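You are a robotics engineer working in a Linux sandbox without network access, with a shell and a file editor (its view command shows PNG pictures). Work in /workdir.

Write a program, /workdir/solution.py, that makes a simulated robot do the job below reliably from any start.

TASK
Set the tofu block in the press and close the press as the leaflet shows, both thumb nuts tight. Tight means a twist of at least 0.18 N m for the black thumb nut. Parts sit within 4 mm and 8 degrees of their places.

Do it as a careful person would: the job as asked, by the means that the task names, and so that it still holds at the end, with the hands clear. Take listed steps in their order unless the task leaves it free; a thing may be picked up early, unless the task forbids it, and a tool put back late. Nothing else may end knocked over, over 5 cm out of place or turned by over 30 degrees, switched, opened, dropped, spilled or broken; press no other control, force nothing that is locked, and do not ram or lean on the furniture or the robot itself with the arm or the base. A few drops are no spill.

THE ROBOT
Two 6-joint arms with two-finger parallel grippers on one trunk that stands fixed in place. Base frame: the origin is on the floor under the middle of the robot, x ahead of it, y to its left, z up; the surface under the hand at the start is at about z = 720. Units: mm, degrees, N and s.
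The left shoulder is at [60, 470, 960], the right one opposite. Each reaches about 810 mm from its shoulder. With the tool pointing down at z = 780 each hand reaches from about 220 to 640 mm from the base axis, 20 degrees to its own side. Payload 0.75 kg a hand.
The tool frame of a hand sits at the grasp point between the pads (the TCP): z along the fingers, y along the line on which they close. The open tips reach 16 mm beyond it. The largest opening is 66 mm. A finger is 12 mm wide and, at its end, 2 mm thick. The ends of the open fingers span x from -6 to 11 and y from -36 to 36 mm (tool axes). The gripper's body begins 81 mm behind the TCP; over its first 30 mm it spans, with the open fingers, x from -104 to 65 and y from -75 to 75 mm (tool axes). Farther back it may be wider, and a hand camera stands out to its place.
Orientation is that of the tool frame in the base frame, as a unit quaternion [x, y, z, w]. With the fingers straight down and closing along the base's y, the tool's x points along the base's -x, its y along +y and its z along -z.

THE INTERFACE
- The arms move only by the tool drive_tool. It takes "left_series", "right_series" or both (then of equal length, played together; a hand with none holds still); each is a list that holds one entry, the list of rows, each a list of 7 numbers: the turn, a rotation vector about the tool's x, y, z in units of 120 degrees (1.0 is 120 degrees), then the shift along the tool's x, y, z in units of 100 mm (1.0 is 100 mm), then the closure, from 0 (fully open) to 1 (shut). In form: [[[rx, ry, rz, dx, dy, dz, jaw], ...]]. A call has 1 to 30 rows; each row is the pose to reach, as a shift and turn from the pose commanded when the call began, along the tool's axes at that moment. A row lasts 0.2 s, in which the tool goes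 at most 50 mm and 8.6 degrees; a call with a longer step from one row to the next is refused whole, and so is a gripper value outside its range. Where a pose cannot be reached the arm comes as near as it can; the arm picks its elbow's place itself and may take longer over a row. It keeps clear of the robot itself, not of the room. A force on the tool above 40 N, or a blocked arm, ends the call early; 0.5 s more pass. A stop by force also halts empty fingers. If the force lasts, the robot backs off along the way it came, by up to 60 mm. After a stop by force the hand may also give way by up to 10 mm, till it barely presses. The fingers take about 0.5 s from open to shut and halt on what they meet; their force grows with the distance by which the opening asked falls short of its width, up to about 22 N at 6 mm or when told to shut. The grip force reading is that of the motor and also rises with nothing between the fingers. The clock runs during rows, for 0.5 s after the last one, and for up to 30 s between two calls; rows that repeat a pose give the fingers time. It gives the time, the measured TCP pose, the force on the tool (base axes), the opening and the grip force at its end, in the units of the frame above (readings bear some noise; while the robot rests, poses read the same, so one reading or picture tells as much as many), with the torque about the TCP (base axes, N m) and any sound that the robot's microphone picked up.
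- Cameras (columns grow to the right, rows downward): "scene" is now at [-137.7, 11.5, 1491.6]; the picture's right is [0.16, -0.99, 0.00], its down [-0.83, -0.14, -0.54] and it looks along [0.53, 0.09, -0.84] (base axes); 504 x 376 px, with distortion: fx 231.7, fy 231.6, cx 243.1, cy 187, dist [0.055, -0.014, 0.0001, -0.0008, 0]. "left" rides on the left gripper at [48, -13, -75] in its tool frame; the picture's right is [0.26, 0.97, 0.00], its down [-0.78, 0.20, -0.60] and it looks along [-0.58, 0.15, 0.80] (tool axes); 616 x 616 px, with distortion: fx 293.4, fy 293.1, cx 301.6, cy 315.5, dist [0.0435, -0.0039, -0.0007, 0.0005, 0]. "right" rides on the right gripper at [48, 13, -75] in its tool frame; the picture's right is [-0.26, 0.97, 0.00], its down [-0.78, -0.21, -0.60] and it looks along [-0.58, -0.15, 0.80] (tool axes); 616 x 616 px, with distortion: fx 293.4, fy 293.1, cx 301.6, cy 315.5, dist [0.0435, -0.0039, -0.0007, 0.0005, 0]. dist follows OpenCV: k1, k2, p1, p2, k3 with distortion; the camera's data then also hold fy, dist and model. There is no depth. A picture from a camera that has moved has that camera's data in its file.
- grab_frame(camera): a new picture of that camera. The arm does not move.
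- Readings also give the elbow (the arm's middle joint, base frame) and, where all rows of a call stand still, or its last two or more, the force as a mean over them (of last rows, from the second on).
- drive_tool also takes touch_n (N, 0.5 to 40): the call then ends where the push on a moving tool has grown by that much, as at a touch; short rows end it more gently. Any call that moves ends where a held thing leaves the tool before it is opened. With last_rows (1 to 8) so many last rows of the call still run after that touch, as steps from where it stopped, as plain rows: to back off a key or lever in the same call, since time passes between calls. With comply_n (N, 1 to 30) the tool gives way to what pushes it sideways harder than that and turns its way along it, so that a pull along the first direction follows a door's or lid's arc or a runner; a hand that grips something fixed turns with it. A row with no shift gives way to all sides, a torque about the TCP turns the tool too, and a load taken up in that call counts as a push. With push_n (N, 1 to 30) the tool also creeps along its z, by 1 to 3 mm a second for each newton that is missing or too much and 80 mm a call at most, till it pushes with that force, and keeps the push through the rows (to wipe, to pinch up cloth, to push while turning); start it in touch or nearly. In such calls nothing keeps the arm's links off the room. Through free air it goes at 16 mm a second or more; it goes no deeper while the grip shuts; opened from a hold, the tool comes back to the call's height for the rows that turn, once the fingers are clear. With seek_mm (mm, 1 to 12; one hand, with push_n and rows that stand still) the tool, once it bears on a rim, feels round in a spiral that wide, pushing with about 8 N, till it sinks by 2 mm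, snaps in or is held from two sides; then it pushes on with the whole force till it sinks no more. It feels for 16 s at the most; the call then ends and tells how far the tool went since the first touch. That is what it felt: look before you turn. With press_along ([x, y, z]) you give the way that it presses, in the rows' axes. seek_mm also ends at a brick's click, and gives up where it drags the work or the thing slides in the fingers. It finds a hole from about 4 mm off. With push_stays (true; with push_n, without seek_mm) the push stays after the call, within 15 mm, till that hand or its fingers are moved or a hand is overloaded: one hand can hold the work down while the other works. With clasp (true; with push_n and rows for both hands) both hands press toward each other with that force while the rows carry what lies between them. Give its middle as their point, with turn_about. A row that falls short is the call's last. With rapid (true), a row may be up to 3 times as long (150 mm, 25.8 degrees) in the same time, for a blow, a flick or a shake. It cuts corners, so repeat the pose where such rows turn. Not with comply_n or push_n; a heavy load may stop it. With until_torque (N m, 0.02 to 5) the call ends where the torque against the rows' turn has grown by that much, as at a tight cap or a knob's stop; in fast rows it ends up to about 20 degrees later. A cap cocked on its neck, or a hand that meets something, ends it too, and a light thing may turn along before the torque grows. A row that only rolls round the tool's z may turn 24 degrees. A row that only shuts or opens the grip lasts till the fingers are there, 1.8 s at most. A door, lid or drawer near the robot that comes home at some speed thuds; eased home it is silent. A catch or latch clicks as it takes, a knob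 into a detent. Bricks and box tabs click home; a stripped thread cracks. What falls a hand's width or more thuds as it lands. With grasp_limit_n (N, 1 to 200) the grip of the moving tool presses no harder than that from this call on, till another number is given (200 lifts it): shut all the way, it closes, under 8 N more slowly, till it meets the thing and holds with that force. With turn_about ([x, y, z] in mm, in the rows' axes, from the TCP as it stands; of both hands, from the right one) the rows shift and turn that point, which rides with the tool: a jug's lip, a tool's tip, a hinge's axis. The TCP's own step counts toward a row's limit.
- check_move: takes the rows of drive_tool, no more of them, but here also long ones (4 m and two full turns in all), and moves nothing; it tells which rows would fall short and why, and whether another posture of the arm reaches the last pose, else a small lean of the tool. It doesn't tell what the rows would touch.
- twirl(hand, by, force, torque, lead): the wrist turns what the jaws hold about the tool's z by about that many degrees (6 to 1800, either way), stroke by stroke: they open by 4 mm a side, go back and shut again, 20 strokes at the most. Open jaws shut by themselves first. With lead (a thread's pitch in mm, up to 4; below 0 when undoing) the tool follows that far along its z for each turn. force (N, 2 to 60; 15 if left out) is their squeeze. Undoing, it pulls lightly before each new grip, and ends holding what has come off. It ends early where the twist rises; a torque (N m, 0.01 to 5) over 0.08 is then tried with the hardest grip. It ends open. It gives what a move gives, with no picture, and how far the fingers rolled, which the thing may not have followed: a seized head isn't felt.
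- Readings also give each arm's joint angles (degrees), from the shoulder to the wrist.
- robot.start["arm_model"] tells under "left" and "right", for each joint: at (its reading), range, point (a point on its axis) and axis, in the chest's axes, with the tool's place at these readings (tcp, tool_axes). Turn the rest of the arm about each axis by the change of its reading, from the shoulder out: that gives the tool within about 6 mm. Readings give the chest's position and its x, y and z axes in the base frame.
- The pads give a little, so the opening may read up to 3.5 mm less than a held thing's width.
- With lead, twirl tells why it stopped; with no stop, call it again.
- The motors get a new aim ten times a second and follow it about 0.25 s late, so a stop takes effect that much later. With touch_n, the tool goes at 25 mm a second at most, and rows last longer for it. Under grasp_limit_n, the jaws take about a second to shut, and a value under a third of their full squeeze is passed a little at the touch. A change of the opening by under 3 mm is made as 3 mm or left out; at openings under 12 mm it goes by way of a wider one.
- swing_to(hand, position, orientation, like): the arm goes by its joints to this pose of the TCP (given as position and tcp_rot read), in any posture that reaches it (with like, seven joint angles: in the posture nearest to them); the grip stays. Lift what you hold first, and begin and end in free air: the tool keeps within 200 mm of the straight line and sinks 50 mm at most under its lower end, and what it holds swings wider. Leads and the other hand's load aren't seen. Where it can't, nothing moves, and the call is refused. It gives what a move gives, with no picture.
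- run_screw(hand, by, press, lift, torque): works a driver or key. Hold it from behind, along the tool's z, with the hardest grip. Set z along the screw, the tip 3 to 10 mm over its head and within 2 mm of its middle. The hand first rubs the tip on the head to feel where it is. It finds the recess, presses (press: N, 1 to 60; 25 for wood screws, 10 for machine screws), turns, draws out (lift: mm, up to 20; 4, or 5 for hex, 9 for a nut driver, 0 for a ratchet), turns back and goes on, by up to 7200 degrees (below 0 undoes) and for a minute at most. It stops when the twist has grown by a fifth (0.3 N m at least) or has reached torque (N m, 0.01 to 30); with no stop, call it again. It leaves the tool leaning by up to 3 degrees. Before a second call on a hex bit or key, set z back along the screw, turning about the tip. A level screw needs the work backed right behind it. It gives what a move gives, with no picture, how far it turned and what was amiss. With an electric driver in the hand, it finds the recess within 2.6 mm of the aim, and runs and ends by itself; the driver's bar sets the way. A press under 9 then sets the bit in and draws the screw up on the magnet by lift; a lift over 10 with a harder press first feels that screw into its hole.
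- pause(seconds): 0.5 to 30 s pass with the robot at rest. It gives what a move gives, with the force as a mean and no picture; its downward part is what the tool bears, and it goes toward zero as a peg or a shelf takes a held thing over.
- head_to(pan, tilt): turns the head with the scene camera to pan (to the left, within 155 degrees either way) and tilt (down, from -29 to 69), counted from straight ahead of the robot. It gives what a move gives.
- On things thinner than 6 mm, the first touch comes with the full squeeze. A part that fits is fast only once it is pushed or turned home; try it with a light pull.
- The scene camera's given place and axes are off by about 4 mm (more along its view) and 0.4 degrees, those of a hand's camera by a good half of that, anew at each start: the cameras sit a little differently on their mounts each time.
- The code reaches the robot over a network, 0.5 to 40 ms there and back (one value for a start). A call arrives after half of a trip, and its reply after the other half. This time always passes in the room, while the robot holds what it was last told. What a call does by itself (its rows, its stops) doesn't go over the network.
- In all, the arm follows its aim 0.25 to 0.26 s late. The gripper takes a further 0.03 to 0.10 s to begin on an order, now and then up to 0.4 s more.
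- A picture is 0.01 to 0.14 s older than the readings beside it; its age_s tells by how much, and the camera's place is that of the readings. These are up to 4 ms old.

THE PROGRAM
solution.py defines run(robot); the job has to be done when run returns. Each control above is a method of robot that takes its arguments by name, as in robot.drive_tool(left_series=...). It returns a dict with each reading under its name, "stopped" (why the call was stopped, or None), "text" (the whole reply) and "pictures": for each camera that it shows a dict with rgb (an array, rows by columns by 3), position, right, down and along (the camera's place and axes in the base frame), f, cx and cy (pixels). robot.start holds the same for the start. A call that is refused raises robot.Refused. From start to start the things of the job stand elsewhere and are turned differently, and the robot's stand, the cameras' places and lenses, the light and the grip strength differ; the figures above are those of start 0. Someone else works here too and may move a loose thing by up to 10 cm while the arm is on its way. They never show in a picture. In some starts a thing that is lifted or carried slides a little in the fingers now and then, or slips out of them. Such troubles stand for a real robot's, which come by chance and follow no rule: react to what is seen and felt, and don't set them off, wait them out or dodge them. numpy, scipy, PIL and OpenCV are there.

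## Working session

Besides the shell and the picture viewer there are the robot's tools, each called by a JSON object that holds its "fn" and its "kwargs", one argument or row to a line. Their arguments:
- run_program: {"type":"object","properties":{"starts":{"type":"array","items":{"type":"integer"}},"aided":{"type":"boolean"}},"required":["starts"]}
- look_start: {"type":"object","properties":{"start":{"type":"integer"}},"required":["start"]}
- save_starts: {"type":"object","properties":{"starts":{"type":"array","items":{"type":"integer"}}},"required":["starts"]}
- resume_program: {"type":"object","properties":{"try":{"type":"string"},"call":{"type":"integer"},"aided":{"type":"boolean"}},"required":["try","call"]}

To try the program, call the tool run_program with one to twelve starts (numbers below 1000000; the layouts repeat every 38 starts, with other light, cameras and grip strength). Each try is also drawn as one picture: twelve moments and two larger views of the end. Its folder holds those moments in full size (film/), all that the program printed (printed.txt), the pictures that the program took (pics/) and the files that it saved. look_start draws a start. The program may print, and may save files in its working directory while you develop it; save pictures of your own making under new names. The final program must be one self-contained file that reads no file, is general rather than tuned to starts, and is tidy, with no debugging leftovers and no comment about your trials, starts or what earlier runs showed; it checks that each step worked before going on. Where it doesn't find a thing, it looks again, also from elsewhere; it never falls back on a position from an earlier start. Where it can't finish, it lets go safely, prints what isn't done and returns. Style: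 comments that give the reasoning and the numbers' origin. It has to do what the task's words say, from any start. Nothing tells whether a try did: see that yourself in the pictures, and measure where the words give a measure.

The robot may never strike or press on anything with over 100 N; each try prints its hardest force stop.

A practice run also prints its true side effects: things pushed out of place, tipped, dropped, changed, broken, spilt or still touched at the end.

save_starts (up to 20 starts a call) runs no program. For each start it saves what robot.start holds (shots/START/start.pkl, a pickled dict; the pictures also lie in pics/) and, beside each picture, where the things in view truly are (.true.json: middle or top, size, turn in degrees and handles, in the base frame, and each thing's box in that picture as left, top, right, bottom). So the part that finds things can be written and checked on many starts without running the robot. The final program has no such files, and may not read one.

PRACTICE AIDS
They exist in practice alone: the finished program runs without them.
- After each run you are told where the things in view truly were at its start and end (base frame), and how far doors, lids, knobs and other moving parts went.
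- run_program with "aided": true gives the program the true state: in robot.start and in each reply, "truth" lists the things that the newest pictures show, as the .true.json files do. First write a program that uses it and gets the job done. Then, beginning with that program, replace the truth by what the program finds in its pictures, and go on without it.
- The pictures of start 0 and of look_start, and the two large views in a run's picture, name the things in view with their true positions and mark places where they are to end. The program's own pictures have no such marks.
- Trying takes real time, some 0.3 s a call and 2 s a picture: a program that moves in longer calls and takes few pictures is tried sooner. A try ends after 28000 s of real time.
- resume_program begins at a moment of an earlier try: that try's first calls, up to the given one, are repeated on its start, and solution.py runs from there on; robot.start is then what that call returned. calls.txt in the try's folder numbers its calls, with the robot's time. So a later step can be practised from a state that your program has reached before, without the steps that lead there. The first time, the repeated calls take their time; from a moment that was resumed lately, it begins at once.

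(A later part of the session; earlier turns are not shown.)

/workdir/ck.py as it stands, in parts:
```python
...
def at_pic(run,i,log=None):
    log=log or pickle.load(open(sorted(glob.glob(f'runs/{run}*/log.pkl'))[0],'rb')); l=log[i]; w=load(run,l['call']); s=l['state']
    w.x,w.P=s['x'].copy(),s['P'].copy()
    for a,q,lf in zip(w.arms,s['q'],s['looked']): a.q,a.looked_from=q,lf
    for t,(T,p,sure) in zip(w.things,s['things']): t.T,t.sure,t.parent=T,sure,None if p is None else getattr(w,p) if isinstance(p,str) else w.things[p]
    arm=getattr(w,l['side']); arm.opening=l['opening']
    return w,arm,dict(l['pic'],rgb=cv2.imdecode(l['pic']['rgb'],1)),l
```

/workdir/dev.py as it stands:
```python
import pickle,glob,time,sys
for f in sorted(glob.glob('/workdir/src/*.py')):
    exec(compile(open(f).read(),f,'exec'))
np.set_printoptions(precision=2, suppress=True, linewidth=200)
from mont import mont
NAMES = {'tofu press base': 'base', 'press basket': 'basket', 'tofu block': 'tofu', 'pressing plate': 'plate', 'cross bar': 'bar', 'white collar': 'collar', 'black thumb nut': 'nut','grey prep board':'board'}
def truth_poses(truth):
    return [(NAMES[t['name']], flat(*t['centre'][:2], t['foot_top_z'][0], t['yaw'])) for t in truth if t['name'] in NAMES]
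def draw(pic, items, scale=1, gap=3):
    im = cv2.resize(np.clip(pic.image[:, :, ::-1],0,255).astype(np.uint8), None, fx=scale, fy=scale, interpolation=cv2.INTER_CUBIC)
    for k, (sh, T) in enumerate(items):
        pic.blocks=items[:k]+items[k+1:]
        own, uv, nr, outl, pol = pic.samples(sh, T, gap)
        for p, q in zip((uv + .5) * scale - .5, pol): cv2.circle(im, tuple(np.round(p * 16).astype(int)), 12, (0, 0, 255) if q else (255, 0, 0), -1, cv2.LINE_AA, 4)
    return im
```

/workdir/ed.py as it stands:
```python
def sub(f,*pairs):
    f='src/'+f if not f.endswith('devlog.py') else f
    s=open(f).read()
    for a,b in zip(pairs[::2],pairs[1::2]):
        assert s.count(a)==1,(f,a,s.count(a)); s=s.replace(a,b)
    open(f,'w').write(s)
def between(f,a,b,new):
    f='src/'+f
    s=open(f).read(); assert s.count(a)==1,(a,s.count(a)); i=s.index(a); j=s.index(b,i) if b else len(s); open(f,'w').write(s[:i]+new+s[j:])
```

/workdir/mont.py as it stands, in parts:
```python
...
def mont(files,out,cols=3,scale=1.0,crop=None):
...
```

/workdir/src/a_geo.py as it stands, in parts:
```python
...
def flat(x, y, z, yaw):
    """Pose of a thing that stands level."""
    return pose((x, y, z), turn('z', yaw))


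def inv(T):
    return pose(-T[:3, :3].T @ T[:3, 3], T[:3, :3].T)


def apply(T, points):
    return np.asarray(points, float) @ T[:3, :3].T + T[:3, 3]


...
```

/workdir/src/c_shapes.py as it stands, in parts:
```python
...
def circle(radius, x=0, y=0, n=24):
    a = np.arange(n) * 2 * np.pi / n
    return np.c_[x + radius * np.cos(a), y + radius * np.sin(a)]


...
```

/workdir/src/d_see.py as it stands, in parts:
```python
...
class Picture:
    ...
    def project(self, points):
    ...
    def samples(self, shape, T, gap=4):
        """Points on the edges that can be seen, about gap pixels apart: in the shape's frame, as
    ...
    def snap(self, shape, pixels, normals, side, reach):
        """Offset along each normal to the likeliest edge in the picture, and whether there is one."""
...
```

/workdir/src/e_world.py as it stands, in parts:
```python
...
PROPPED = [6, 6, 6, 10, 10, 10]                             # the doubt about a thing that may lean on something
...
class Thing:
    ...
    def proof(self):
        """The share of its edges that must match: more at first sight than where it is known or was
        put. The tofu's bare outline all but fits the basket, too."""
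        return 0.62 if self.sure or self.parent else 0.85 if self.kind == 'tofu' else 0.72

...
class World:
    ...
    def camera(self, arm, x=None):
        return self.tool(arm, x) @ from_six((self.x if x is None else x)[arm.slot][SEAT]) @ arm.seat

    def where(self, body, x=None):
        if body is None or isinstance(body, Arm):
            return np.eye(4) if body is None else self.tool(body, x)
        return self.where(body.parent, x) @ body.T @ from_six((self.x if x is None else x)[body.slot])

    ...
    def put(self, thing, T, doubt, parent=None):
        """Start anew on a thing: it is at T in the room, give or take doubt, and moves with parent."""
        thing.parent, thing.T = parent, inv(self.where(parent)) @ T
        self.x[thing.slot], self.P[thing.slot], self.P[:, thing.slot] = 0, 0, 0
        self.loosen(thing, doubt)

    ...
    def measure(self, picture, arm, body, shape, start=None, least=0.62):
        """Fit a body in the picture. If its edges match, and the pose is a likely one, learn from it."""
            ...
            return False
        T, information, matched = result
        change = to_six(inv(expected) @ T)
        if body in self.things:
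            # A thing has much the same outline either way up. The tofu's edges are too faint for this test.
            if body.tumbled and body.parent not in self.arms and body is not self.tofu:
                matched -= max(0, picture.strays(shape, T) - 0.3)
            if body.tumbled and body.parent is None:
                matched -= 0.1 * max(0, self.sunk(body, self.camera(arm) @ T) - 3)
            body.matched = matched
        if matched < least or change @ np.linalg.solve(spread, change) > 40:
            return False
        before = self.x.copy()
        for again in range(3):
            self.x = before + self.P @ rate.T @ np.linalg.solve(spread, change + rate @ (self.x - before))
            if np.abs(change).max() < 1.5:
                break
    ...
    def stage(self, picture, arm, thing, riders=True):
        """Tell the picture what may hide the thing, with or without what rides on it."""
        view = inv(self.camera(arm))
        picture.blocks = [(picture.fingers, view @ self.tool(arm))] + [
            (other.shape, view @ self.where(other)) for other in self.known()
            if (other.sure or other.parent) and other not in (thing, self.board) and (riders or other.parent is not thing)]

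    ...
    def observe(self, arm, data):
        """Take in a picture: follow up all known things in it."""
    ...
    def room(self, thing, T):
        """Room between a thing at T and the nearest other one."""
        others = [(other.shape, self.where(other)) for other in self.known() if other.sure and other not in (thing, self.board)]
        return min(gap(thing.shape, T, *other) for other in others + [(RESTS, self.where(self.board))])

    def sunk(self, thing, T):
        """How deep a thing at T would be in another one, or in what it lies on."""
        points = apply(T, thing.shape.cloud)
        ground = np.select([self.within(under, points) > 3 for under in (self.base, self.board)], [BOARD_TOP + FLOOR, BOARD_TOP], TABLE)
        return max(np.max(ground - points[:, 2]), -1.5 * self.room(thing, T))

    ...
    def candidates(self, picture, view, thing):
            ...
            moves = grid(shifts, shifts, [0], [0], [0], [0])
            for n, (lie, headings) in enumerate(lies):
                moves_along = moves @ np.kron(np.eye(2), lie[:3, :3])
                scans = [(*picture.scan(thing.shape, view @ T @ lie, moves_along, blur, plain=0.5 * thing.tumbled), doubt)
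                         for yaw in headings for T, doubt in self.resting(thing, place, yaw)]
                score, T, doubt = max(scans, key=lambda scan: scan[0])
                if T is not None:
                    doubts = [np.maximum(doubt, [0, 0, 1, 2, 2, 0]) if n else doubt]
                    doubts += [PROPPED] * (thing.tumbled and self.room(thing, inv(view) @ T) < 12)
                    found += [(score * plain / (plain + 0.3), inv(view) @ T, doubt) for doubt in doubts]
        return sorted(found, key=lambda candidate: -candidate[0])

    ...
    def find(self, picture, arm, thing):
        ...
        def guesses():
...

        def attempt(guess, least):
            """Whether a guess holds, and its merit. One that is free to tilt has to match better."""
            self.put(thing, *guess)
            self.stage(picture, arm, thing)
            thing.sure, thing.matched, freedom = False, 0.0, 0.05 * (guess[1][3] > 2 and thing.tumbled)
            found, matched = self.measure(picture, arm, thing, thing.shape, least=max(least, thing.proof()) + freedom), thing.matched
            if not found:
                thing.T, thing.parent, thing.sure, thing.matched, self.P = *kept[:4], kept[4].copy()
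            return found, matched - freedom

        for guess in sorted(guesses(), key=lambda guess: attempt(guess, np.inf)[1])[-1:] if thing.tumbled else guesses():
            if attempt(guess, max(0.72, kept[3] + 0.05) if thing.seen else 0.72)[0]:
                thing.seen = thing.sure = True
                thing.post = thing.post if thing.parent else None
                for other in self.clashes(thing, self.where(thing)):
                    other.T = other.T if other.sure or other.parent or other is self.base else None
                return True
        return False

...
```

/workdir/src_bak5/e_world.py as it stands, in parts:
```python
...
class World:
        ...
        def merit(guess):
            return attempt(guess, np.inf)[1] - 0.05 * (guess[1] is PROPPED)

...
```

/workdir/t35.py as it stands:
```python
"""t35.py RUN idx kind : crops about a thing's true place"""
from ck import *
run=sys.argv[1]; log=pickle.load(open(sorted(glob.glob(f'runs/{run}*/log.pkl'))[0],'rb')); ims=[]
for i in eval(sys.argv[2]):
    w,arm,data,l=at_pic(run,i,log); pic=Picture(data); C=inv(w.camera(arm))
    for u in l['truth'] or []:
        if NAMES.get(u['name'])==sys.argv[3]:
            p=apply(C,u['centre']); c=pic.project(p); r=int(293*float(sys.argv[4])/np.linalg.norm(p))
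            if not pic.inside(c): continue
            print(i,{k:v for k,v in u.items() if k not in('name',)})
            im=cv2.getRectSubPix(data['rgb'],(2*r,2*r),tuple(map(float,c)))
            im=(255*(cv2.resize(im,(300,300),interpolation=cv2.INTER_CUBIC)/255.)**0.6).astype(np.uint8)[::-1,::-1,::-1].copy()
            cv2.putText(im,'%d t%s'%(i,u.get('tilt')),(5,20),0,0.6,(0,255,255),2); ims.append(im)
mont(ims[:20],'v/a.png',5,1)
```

```bash
cd /workdir; export OMP_NUM_THREADS=1 OPENBLAS_NUM_THREADS=1; python3 - <<'E'
from ed import *
sub('e_world.py',"""                    doubts += [PROPPED] * (thing.tumbled and self.room(thing, inv(view) @ T) < 12)
""","""                    if thing.tumbled and self.room(thing, inv(view) @ T) < 12:
                        doubts.append(PROPPED)
""")
E
(python3 t41.py 0 2 > o1.txt 2>&1 & python3 t41.py 1 2 > o2.txt 2>&1; wait); sort -k1,2 -k3n o1.txt o2.txt | grep -v "vis 0  none"
```

```text
031_start1 basket 23 vis 1  ok d[ 0. -1.  0.] tilt 20/20 m0.95 18s;
031_start1 basket 24 vis 1  ok d[ 0. -1. -0.] tilt 20/20 m0.99 20s;
031_start1 basket 25 vis 1  ok d[ 0. -0. -0.] tilt 20/20 m0.99 21s;
031_start1 basket 26 vis 1  none
031_start1 basket 33 vis 1  ok d[ 1. -0. -0.] tilt 20/20 m0.99 18s;
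031_start11 collar 65 vis 1  none
031_start11 collar 66 vis 1  none
031_start5 nut 101 vis 2  ok d[-0. -0.  2.] tilt 0/0 m0.91 7s; ok d[-0.  0.  1.] tilt 178/180 m0.81 6s;
031_start5 nut 102 vis 2  ok d[-0. -0.  2.] tilt 0/0 m0.96 9s; ok d[-0.  0.  1.] tilt 179/180 m0.92 10s;
031_start5 nut 103 vis 2  ok d[-0.  0.  1.] tilt 179/180 m0.89 11s; none
031_start5 nut 104 vis 1  ok d[0. 0. 1.] tilt 179/180 m0.84 10s; none
031_start5 nut 105 vis 2  ok d[ 0. -0.  2.] tilt 0/0 m0.96 8s; ok d[ 0. -0.  1.] tilt 179/180 m0.89 11s;
031_start5 nut 107 vis 1  ok d[0. 1. 1.] tilt 179/180 m0.82 9s; none
032_start14 nut 97 vis 1  ok d[ 0. -1.  1.] tilt 0/0 m0.96 7s; none
032_start14 nut 98 vis 1  ok d[ 1. -0.  1.] tilt 92/90 m0.79 11s; none
032_start14 nut 99 vis 1  BAD d[ 1. -1.  3.] tilt 179/0 m0.82 8s; none
032_start14 nut 102 vis 1  ok d[0. 1. 1.] tilt 179/180 m0.78 7s; none
032_start14 nut 103 vis 1  ok d[0. 0. 0.] tilt 180/180 m0.81 10s; none
032_start14 nut 107 vis 1  none
032_start14 nut 108 vis 1  none
032_start14 nut 113 vis 1  ok d[ 0. -0.  1.] tilt 0/0 m0.81 10s; none
032_start14 nut 120 vis 1  none
032_start14 plate 49 vis 1  ok d[ 1. -0. -1.] tilt 14/15 m0.97 14s;
032_start14 plate 50 vis 1  ok d[1. 0. 0.] tilt 14/15 m0.96 15s;
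032_start14 plate 51 vis 1  ok d[ 1.  0. -0.] tilt 14/15 m0.97 19s;
032_start17 basket 16 vis 1  none
032_start17 basket 17 vis 1  ok d[-1. -0. -0.] tilt 13/13 m0.99 21s;
032_start17 basket 18 vis 1  ok d[-1. -0.  0.] tilt 13/13 m0.98 21s;
032_start17 nut 100 vis 1  ok d[ 0. -0.  2.] tilt 0/0 m0.90 8s; none
032_start17 nut 101 vis 1  ok d[-0. -0.  2.] tilt 0/0 m0.89 8s; ok d[0. 0. 1.] tilt 179/180 m0.85 8s;
032_start17 nut 102 vis 1  BAD d[ 1. -0.  4.] tilt 179/0 m0.79 11s; none
032_start17 nut 108 vis 1  BAD d[1. 1. 5.] tilt 180/0 m0.81 9s; none
032_start17 nut 113 vis 2  ok d[-0. -1.  1.] tilt 0/0 m0.95 7s; ok d[0. 0. 1.] tilt 180/180 m0.84 7s;
032_start17 nut 121 vis 1  ok d[-0.  0.  0.] tilt 180/180 m0.79 9s;
032_start17 nut 125 vis 1  none
032_start17 nut 126 vis 1  none
032_start19 bar 61 vis 1  ok d[-0. -1.  3.] tilt 13/8 m0.89 5s;
032_start19 bar 62 vis 1  ok d[-0. -0.  0.] tilt 8/8 m0.93 6s;
032_start19 bar 63 vis 1  ok d[-1. -1.  1.] tilt 9/8 m0.85 6s;
032_start19 basket 27 vis 1  ok d[-0. -1.  0.] tilt 11/11 m0.97 22s;
032_start19 basket 28 vis 1  none
032_start19 collar 74 vis 1  ok d[-0.  0.  2.] tilt 89/90 m0.88 2s; none
032_start19 collar 75 vis 1  ok d[ 0. -0.  1.] tilt 0/0 m0.87 3s; none
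032_start19 collar 76 vis 1  ok d[ 0. -0.  1.] tilt 0/0 m0.87 4s; none
032_start19 collar 77 vis 1  ok d[ 0. -0.  1.] tilt 0/0 m0.85 3s; none
032_start19 collar 80 vis 1  none
032_start19 collar 81 vis 1  none
032_start19 collar 82 vis 2  ok d[-1.  0.  2.] tilt 89/90 m0.89 4s; ok d[-0. -0.  1.] tilt 0/0 m0.80 3s;
032_start19 collar 83 vis 2  ok d[-0. -0.  1.] tilt 0/0 m0.93 5s; none
032_start19 collar 84 vis 1  ok d[-0. -0.  1.] tilt 0/0 m0.97 4s; none
032_start19 collar 86 vis 1  ok d[-0.  0.  1.] tilt 0/0 m0.83 2s; none
032_start19 collar 87 vis 1  BAD d[1. 1. 0.] tilt 17/0 m0.96 4s; none
032_start19 collar 88 vis 1  ok d[ 0. -0.  1.] tilt 0/0 m0.86 3s; ok d[0. 1. 2.] tilt 85/90 m0.75 3s;
032_start19 collar 89 vis 1  ok d[-1. -1.  1.] tilt 87/90 m0.75 3s; none
032_start19 collar 92 vis 1  none
032_start19 collar 93 vis 1  none
032_start19 collar 94 vis 2  ok d[-1.  0.  2.] tilt 89/90 m0.91 3s; ok d[-0.  0.  1.] tilt 0/0 m0.77 3s;
032_start19 collar 97 vis 1  ok d[-0.  0.  1.] tilt 0/0 m0.90 3s; ok d[-1.  1.  2.] tilt 89/90 m0.89 2s;
032_start19 collar 98 vis 1  ok d[-0. -0.  1.] tilt 0/0 m0.92 4s; none
032_start20 bar 56 vis 1  ok d[-0.  0.  1.] tilt 0/0 m0.97 8s;
032_start20 bar 57 vis 1  ok d[0. 1. 3.] tilt 1/0 m0.98 5s;
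032_start20 bar 58 vis 1  ok d[0. 1. 1.] tilt 1/0 m0.99 5s;
032_start20 collar 68 vis 1  ok d[0. 1. 1.] tilt 0/0 m0.96 4s; none
032_start20 collar 69 vis 2  ok d[0. 0. 1.] tilt 0/0 m0.98 5s; none
032_start20 collar 70 vis 2  ok d[0. 1. 1.] tilt 0/0 m0.98 4s; GHOST [ 418. -105.  741.   95.] 0.77
032_start20 collar 71 vis 2  ok d[0. 0. 1.] tilt 0/0 m0.96 5s; none
032_start20 collar 77 vis 2  ok d[-0.  0.  1.] tilt 0/0 m0.77 4s; ok d[-0. -0.  1.] tilt 0/0 m0.74 4s;
032_start20 collar 78 vis 2  ok d[0. 0. 1.] tilt 0/0 m0.96 6s; ok d[-0.  1.  1.] tilt 0/0 m0.96 6s;
032_start20 collar 81 vis 2  ok d[ 0. -0.  1.] tilt 0/0 m0.88 3s; ok d[-0.  0.  1.] tilt 0/0 m0.91 3s;
032_start22 bar 57 vis 1  BAD d[ 0. -0.  4.] tilt 16/6 m0.96 8s;
032_start22 bar 58 vis 1  ok d[-0.  0.  2.] tilt 7/6 m0.95 5s;
032_start22 bar 59 vis 1  ok d[ 0. -1.  1.] tilt 6/6 m0.98 12s;
032_start22 collar 74 vis 1  BAD d[ 0. -0.  4.] tilt 14/0 m0.89 3s; none
032_start22 collar 75 vis 1  ok d[ 0. -0.  1.] tilt 0/0 m0.87 4s; none
032_start22 collar 76 vis 1  ok d[ 0. -1.  1.] tilt 0/0 m0.94 4s; none
032_start22 collar 77 vis 1  ok d[ 1. -0.  2.] tilt 8/0 m1.00 5s; none
032_start22 collar 88 vis 1  ok d[ 0.  0. -0.] tilt 0/0 m0.97 3s;
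032_start22 plate 44 vis 1  ok d[0. 0. 0.] tilt 0/0 m0.95 15s;
032_start22 plate 46 vis 1  ok d[-0.  0.  1.] tilt 0/0 m0.97 8s;
032_start22 plate 47 vis 1  ok d[-0.  0.  1.] tilt 0/0 m0.97 6s;
032_start22 tofu 30 vis 1  ok d[0. 0. 0.] tilt 0/0 m0.96 3s;
032_start22 tofu 31 vis 1  ok d[-0. -0.  0.] tilt 0/0 m1.00 5s;
032_start22 tofu 32 vis 1  ok d[-0. -0. -0.] tilt 0/0 m1.00 4s;
Counter({'vis': 47, 'good': 37, 'bad': 3, 'ghost': 1})
Counter({'vis': 50, 'good': 38, 'bad': 3})
```

```bash
cd /workdir; export OMP_NUM_THREADS=1 OPENBLAS_NUM_THREADS=1; (python3 t41.py 0 1 "[('032_start14','nut',[107,120,99]),('032_start20','collar',[70])]" v > o1.txt 2>&1 & python3 t41.py 0 1 "[('032_start17','nut',[125,108]),('032_start22','collar',[74]),('032_start19','collar',[87])]" v > o2.txt 2>&1; wait); cat o1.txt o2.txt; python3 t35.py 032_start14 "[98,99,107,108,120]" nut 40 >/dev/null; cp v/a.png v/b.png;  python3 t35.py 032_start17 "[102,108,125,126]" nut 40 > /dev/null
```

```text
      try [474. 268. 741.] tilt 0 doubt 8.0 matched 0.42
      try [474. 268. 745.] tilt 90 doubt 8.5 matched 0.57
      try [473. 266. 745.] tilt 58 doubt 8.5 matched 0.17
      try [474. 263. 740.] tilt 180 doubt 8.5 matched 0.57
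032_start14 nut 107 vis 1  none
      try [ 353. -192.  745.] tilt 58 doubt 8.5 matched 0.44
      try [ 357. -194.  745.] tilt 90 doubt 8.5 matched 0.37
      try [ 356. -195.  741.] tilt 0 doubt 8.0 matched 0.53
      try [ 359. -202.  740.] tilt 180 doubt 8.5 matched 0.62
      try [ 397. -430.  736.] tilt 90 doubt 8.5 matched 0.09
      try [ 406. -420.  736.] tilt 58 doubt 8.5 matched 0.43
      try [ 391. -431.  731.] tilt 180 doubt 8.5 matched 0.37
      try [ 396. -411.  732.] tilt 0 doubt 8.0 matched 0.36
      try [ 412. -151.  745.] tilt 58 doubt 8.5 matched -0.58
      try [ 426. -162.  734.] tilt 81 doubt 5.2 matched -0.85
032_start14 nut 120 vis 1  none
      try [498. 333. 741.] tilt 0 doubt 8.0 matched 0.82
      try [499. 334. 745.] tilt 58 doubt 8.5 matched 0.58
      try [499. 333. 740.] tilt 180 doubt 8.5 matched 0.82
      try [501. 337. 745.] tilt 90 doubt 8.5 matched 0.50
      try [490. 136. 745.] tilt 58 doubt 8.5 matched -0.43
      try [490. 110. 726.] tilt 41 doubt 5.2 matched -1.70
      try [489. 142. 745.] tilt 90 doubt 8.5 matched -0.60
      try [491. 129. 744.] tilt 96 doubt 5.2 matched -0.33
      try [483. 152. 741.] tilt 0 doubt 8.0 matched 0.21
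      try [482. 145. 743.] tilt 35 doubt 5.2 matched 0.31
      try [498. 333. 741.] tilt 0 doubt 8.0 matched -0.02
      try [497. 335. 747.] tilt 11 doubt 5.2 matched 0.02
      try [490. 136. 745.] tilt 58 doubt 8.5 matched -0.42
      try [489. 112. 728.] tilt 39 doubt 5.2 matched -1.65
      try [489. 142. 745.] tilt 90 doubt 8.5 matched -0.54
      try [491. 130. 744.] tilt 96 doubt 5.2 matched -0.33
      try [484. 153. 741.] tilt 0 doubt 8.0 matched 0.16
      try [486. 164. 748.] tilt 26 doubt 5.2 matched 0.17
032_start14 nut 99 vis 1  BAD d[ 1. -1.  3.] tilt 179/0 m0.82 7s; none
      try [393. -53. 734.] tilt 0 doubt 8.0 matched 0.98
      try [394. -53. 739.] tilt 4 doubt 5.2 matched 1.00
      try [289.  52. 734.] tilt 0 doubt 8.0 matched 0.71
      try [292.  49. 741.] tilt 90 doubt 8.5 matched 0.70
      try [394. -53. 741.] tilt 90 doubt 8.5 matched 0.27
      try [393. -53. 740.] tilt 11 doubt 5.2 matched 0.99
      try [371.  -7. 741.] tilt 0 doubt 8.0 matched 0.33
      try [370.  -7. 740.] tilt 37 doubt 5.2 matched 0.14
      try [317.  30. 734.] tilt 0 doubt 8.0 matched 0.69
      try [320.  26. 741.] tilt 90 doubt 8.5 matched 0.16
      try [393. -52. 741.] tilt 90 doubt 8.5 matched 0.01
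      try [393. -50. 722.] tilt 63 doubt 5.2 matched 0.00
      try [289.  52. 734.] tilt 0 doubt 8.0 matched 0.71
      try [292.  49. 741.] tilt 90 doubt 8.5 matched 0.73
      try [317.  30. 734.] tilt 0 doubt 8.0 matched 0.69
      try [320.  26. 741.] tilt 90 doubt 8.5 matched 0.21
      try [429. -92. 741.] tilt 90 doubt 8.5 matched 0.77
      try [ 418. -106.  738.] tilt 94 doubt 5.2 matched 0.77
032_start20 collar 70 vis 2  ok d[0. 1. 1.] tilt 0/0 m0.98 3s; GHOST [ 418. -105.  741.   95.] 0.77
Counter({'vis': 5, 'bad': 1, 'good': 1, 'ghost': 1})
      try [351. 238. 741.] tilt 0 doubt 8.0 matched 0.49
      try [352. 237. 745.] tilt 58 doubt 8.5 matched 0.36
      try [350. 236. 745.] tilt 90 doubt 8.5 matched 0.43
      try [353. 241. 740.] tilt 180 doubt 8.5 matched 0.56
      try [266. 102. 745.] tilt 58 doubt 8.5 matched 0.34
      try [466. 124. 745.] tilt 90 doubt 8.5 matched -1.00
      try [468. 120. 746.] tilt 83 doubt 5.2 matched -0.13
      try [266. 105. 741.] tilt 0 doubt 8.0 matched 0.06
      try [267. 106. 745.] tilt 90 doubt 8.5 matched 0.04
      try [263. 110. 740.] tilt 180 doubt 8.5 matched -0.09
032_start17 nut 125 vis 1  none
      try [315. -23. 741.] tilt 0 doubt 8.0 matched 0.79
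      try [316. -23. 745.] tilt 58 doubt 8.5 matched 0.50
      try [316. -22. 740.] tilt 180 doubt 8.5 matched 0.81
      try [314. -24. 745.] tilt 90 doubt 8.5 matched 0.38
      try [420. 124. 741.] tilt 0 doubt 8.0 matched -0.24
      try [413. 139. 728.] tilt 54 doubt 5.2 matched 0.00
      try [410. 110. 745.] tilt 58 doubt 8.5 matched -0.31
      try [426. 132. 732.] tilt 39 doubt 5.2 matched 0.00
      try [315. -23. 741.] tilt 0 doubt 8.0 matched -0.02
      try [315. -24. 746.] tilt 10 doubt 5.2 matched -0.06
      try [420. 124. 741.] tilt 0 doubt 8.0 matched -0.21
      try [424. 132. 733.] tilt 36 doubt 5.2 matched 0.00
      try [410. 110. 745.] tilt 58 doubt 8.5 matched -0.30
      try [414. 117. 740.] tilt 45 doubt 5.2 matched -0.72
      try [385. -50. 745.] tilt 58 doubt 8.5 matched 0.51
      try [402. -48. 727.] tilt 58 doubt 5.2 matched 0.00
032_start17 nut 108 vis 1  BAD d[1. 1. 5.] tilt 180/0 m0.81 8s; none
      try [ 532. -166.  734.] tilt 0 doubt 8.0 matched 0.75
      try [ 531. -166.  737.] tilt 13 doubt 5.2 matched 0.89
      try [ 531. -166.  741.] tilt 90 doubt 8.5 matched 0.43
      try [ 532. -165.  733.] tilt 59 doubt 5.2 matched 0.20
      try [399. -41. 748.] tilt 90 doubt 8.5 matched 0.39
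      try [397. -36. 744.] tilt 45 doubt 5.2 matched 0.26
      try [396. -35. 741.] tilt 0 doubt 8.0 matched 0.33
      try [398. -28. 746.] tilt 54 doubt 5.2 matched 0.01
      try [482. -59. 748.] tilt 90 doubt 8.5 matched 0.04
      try [477. -59. 742.] tilt 68 doubt 5.2 matched 0.00
      try [ 532. -165.  741.] tilt 90 doubt 8.5 matched 0.19
      try [ 534. -163.  726.] tilt 72 doubt 5.2 matched 0.00
      try [399. -41. 748.] tilt 90 doubt 8.5 matched 0.37
      try [397. -36. 744.] tilt 45 doubt 5.2 matched 0.36
      try [396. -35. 741.] tilt 0 doubt 8.0 matched 0.33
      try [398. -27. 744.] tilt 54 doubt 5.2 matched -0.12
      try [482. -59. 748.] tilt 90 doubt 8.5 matched 0.06
      try [477. -57. 741.] tilt 69 doubt 5.2 matched 0.00
      try [482. -54. 741.] tilt 0 doubt 8.0 matched 0.10
      try [483. -53. 725.] tilt 28 doubt 5.2 matched 0.00
032_start22 collar 74 vis 1  BAD d[ 0. -0.  4.] tilt 14/0 m0.89 3s; none
      try [297.   7. 734.] tilt 0 doubt 8.0 matched 0.77
      try [297.   7. 735.] tilt 16 doubt 5.2 matched 0.96
      try [296.   6. 741.] tilt 90 doubt 8.5 matched 0.45
      try [298.   9. 731.] tilt 63 doubt 5.2 matched 0.04
      try [379. -29. 748.] tilt 90 doubt 8.5 matched 0.16
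      try [404. -42. 733.] tilt 83 doubt 5.2 matched 0.00
      try [371. -23. 741.] tilt 0 doubt 8.0 matched 0.33
      try [371. -25. 758.] tilt 17 doubt 5.2 matched 0.25
      try [228.  36. 725.] tilt 0 doubt 8.0 matched 0.39
      try [235.  23. 732.] tilt 90 doubt 8.5 matched 0.18
      try [296.   7. 741.] tilt 90 doubt 8.5 matched 0.16
      try [301.  12. 722.] tilt 77 doubt 5.2 matched 0.00
      try [379. -29. 748.] tilt 90 doubt 8.5 matched 0.24
      try [404. -42. 733.] tilt 83 doubt 5.2 matched 0.00
      try [371. -23. 741.] tilt 0 doubt 8.0 matched 0.35
      try [371. -25. 758.] tilt 17 doubt 5.2 matched 0.29
      try [229.  36. 725.] tilt 0 doubt 8.0 matched 0.37
      try [235.  20. 732.] tilt 90 doubt 8.5 matched 0.23
032_start19 collar 87 vis 1  BAD d[1. 1. 0.] tilt 17/0 m0.96 3s; none
Counter({'vis': 4, 'bad': 3})
```

View /workdir/v/b.png

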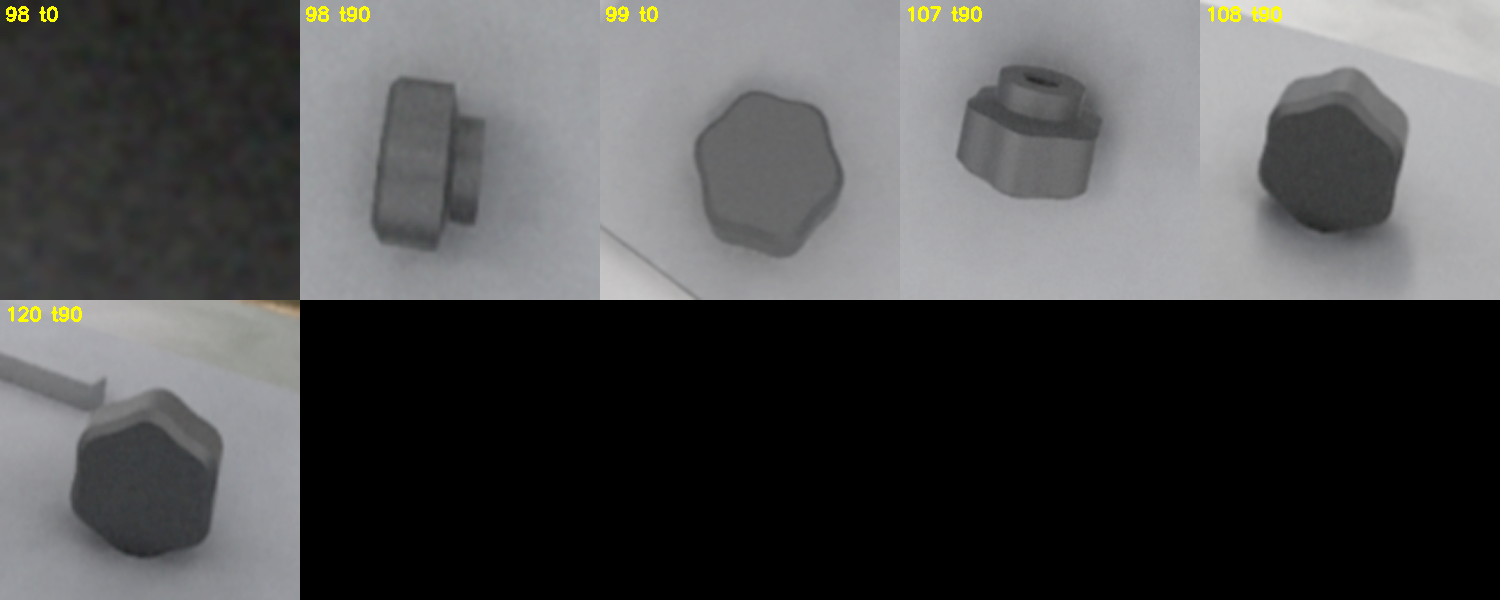

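```bash
cd /workdir; export OMP_NUM_THREADS=1 OPENBLAS_NUM_THREADS=1; cat > t42.py <<'E'
from ck import *
ims=[];ims2=[]
for run,i,p in (('032_start19',87,(297,7)),('032_start22',74,(532,-166)),('032_start20',77,(289,52)),('032_start19',82,(272,-20)),('032_start19',94,(297,7)),('032_start22',75,(532,-166))):
    w,arm,data,l=at_pic(run,i)
    for t in w.collars: t.T=None; t.sure=False; t.parent=None; t.tumbled=False
    pic=w.observe(arm,data); t=w.collars[0]; w.put(t,flat(*p,729,0),[8,8,.3,.2,.2,8]); w.stage(pic,arm,t); ok=w.measure(pic,arm,t,t.shape); T=inv(w.camera(arm))@w.where(t)
    own,px,nr,out,side=pic.samples(t.shape,T,2); off,found=pic.snap(t.shape,px,nr,side*(own[:,2]>9),2)
    c=pic.project(apply(T,(0,0,5))); r=int(293*24/np.linalg.norm(T[:3,3])); S=300/(2*r); c=c.round()+.5
    im=cv2.resize(cv2.getRectSubPix(data['rgb'],(2*r,2*r),tuple(map(float,c))),(300,300),interpolation=cv2.INTER_CUBIC)[:,:,::-1].copy(); ims2.append(im.copy())
    for q,f,o,u in zip((px-c)*S+150,found,off,out): cv2.circle(im,tuple(q.round().astype(int)),3 if u else 1,(0,255,0) if f and abs(o)<1 else (0,255,255) if f else (0,0,255),-1)
    cv2.putText(im,'%d %.2f'%(i,t.matched),(5,20),0,0.6,(0,255,255),2); ims.append(im)
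mont(ims2+ims,'v/a.png',6,1)
E
python3 t42.py
```

```text
(no output)
```

View /workdir/v/a.png

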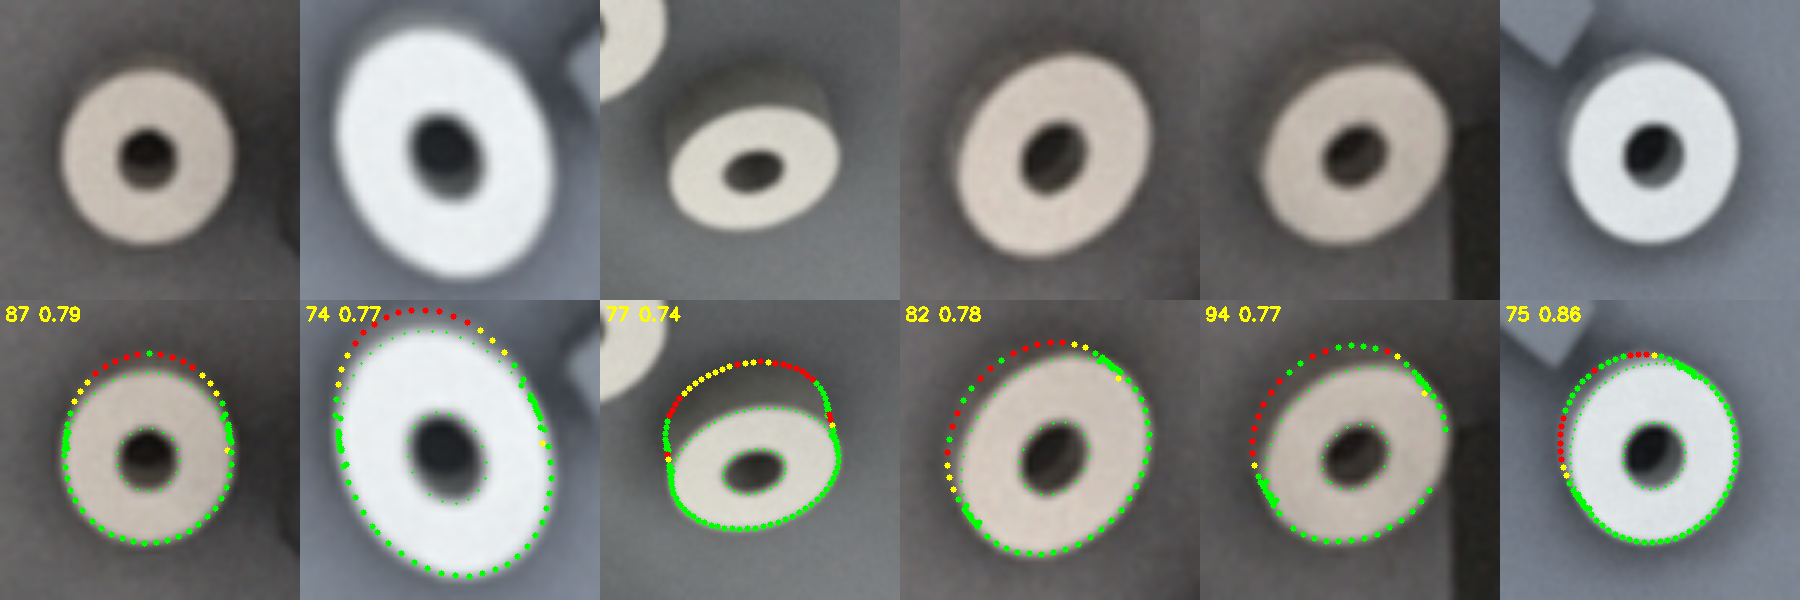

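```bash
cd /workdir; export OMP_NUM_THREADS=1 OPENBLAS_NUM_THREADS=1; python3 - <<'E'
from ed import *
sub('e_world.py',"matched -= 0.1 * max(0, self.sunk(body, self.camera(arm) @ T) - 3)","matched -= 0.15 * max(0, self.sunk(body, self.camera(arm) @ T) - 3)",
"""                    if thing.tumbled and self.room(thing, inv(view) @ T) < 12:
""","""                    if thing.tumbled and (n and thing.period or self.room(thing, inv(view) @ T) < 12):
""")
between('e_world.py',"        def attempt(guess, least):","        for guess in sorted(guesses()",'''        def attempt(guess, least):
            """Whether a guess holds, and its merit. One that isn't upright has to match better. A collar
            that is free to tilt gains most, as that hides its foot, which seldom shows."""
            self.put(thing, *guess)
            self.stage(picture, arm, thing)
            handicap = 0.05 * (thing.tumbled and guess[1][3] > 1)
            thing.sure, thing.matched = False, 0.0
            found, matched = self.measure(picture, arm, thing, thing.shape, least=max(least, thing.proof()) + handicap), thing.matched
            if not found:
                thing.T, thing.parent, thing.sure, thing.matched, self.P = *kept[:4], kept[4].copy()
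            return found, matched - handicap - 0.2 * (thing.kind == 'collar' and guess[1][3] > 2)

''')
E
(python3 t41.py 0 2 > o1.txt 2>&1 & python3 t41.py 1 2 > o2.txt 2>&1; wait); sort -k1,2 -k3n o1.txt o2.txt | grep -v "vis 0  none" | grep -v "vis 1  ok[^;]*;\( none\)\?$" | grep -v "vis 2  ok[^;]*; ok"
```

```text
031_start1 basket 26 vis 1  none
031_start11 collar 65 vis 1  none
031_start11 collar 66 vis 1  none
031_start5 nut 103 vis 2  ok d[-0.  0.  1.] tilt 179/180 m0.89 11s; none
032_start14 nut 98 vis 1  BAD d[ 0. -0.  4.] tilt 92/90 m0.89 10s; none
032_start14 nut 102 vis 1  BAD d[0. 2. 4.] tilt 178/180 m0.85 8s; none
032_start14 nut 107 vis 1  none
032_start17 basket 16 vis 1  none
032_start17 nut 101 vis 1  ok d[-0. -0.  2.] tilt 0/0 m0.89 9s; ok d[0. 0. 1.] tilt 179/180 m0.85 9s;
032_start17 nut 126 vis 1  none
032_start19 basket 28 vis 1  none
032_start19 collar 80 vis 1  none
032_start19 collar 81 vis 1  none
032_start19 collar 83 vis 2  ok d[-0. -0.  1.] tilt 0/0 m0.93 5s; none
032_start19 collar 89 vis 1  none
032_start19 collar 92 vis 1  none
032_start19 collar 93 vis 1  none
032_start19 collar 97 vis 1  ok d[-0.  0.  1.] tilt 0/0 m0.90 3s; ok d[-1.  1.  2.] tilt 89/90 m0.89 3s;
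032_start20 collar 69 vis 2  ok d[0. 0. 1.] tilt 0/0 m0.98 4s; none
032_start20 collar 70 vis 2  ok d[0. 1. 1.] tilt 0/0 m0.98 4s; none
032_start20 collar 71 vis 2  ok d[0. 0. 1.] tilt 0/0 m0.96 5s; none
032_start22 bar 57 vis 1  BAD d[ 0. -0.  4.] tilt 16/6 m0.96 8s;
Counter({'vis': 47, 'good': 40, 'bad': 1})
Counter({'vis': 50, 'good': 39, 'bad': 2})
```

```bash
cd /workdir; export OMP_NUM_THREADS=1 OPENBLAS_NUM_THREADS=1; (python3 t41.py 0 1 "[('031_start11','collar',[65,66,3,7,8])]" v > o1.txt 2>&1 & python3 t41.py 0 1 "[('032_start19','collar',[89,80,81]),('032_start14','nut',[107])]" v > o2.txt 2>&1; wait); cat o1.txt o2.txt | awk '/try/{ if ($NF>0.5) print; next} {print}'; python3 t35.py 031_start11 "[3,7,8,65,66]" collar 30 >/dev/null; cp v/a.png v/b.png;  python3 t35.py 032_start19 "[74,80,81,83,89,92,93]" collar 30 > /dev/null; python3 -c "
import cv2,numpy as np
a,b=cv2.imread('v/a.png'),cv2.imread('v/b.png'); cv2.imwrite('v/a.png',np.vstack([a,b]))"
```

```text
      try [417. -47. 741.] tilt 0 doubt 8.0 matched 0.55
      try [429. -59. 765.] tilt 13 doubt 5.2 matched 0.65
031_start11 collar 65 vis 1  none
      try [423. -31. 741.] tilt 0 doubt 8.0 matched 0.53
031_start11 collar 66 vis 1  none
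031_start11 collar 3 vis 0  none
      try [ 406. -194.  734.] tilt 0 doubt 8.0 matched 0.91
      try [ 406. -193.  741.] tilt 90 doubt 8.5 matched 0.54
031_start11 collar 7 vis 1  ok d[-0. -0.  0.] tilt 0/0 m0.91 2s; none
      try [ 407. -194.  734.] tilt 0 doubt 8.0 matched 0.97
031_start11 collar 8 vis 1  ok d[ 1. -0.  0.] tilt 0/0 m0.97 3s; none
Counter({'vis': 4, 'good': 2})
      try [ 422. -185.  741.] tilt 90 doubt 8.5 matched 0.75
      try [ 422. -186.  736.] tilt 90 doubt 5.2 matched 0.71
032_start19 collar 89 vis 1  none
      try [ 423. -185.  741.] tilt 90 doubt 8.5 matched 0.69
032_start19 collar 80 vis 1  none
      try [ 422. -183.  741.] tilt 90 doubt 8.5 matched 0.67
      try [ 409. -196.  760.] tilt 21 doubt 5.2 matched 0.61
032_start19 collar 81 vis 1  none
      try [474. 268. 745.] tilt 90 doubt 8.5 matched 0.57
      try [474. 268. 745.] tilt 90 doubt 5.2 matched 0.71
      try [474. 263. 740.] tilt 180 doubt 8.5 matched 0.57
      try [474. 265. 744.] tilt 178 doubt 5.2 matched 0.51
032_start14 nut 107 vis 1  none
Counter({'vis': 4})
```

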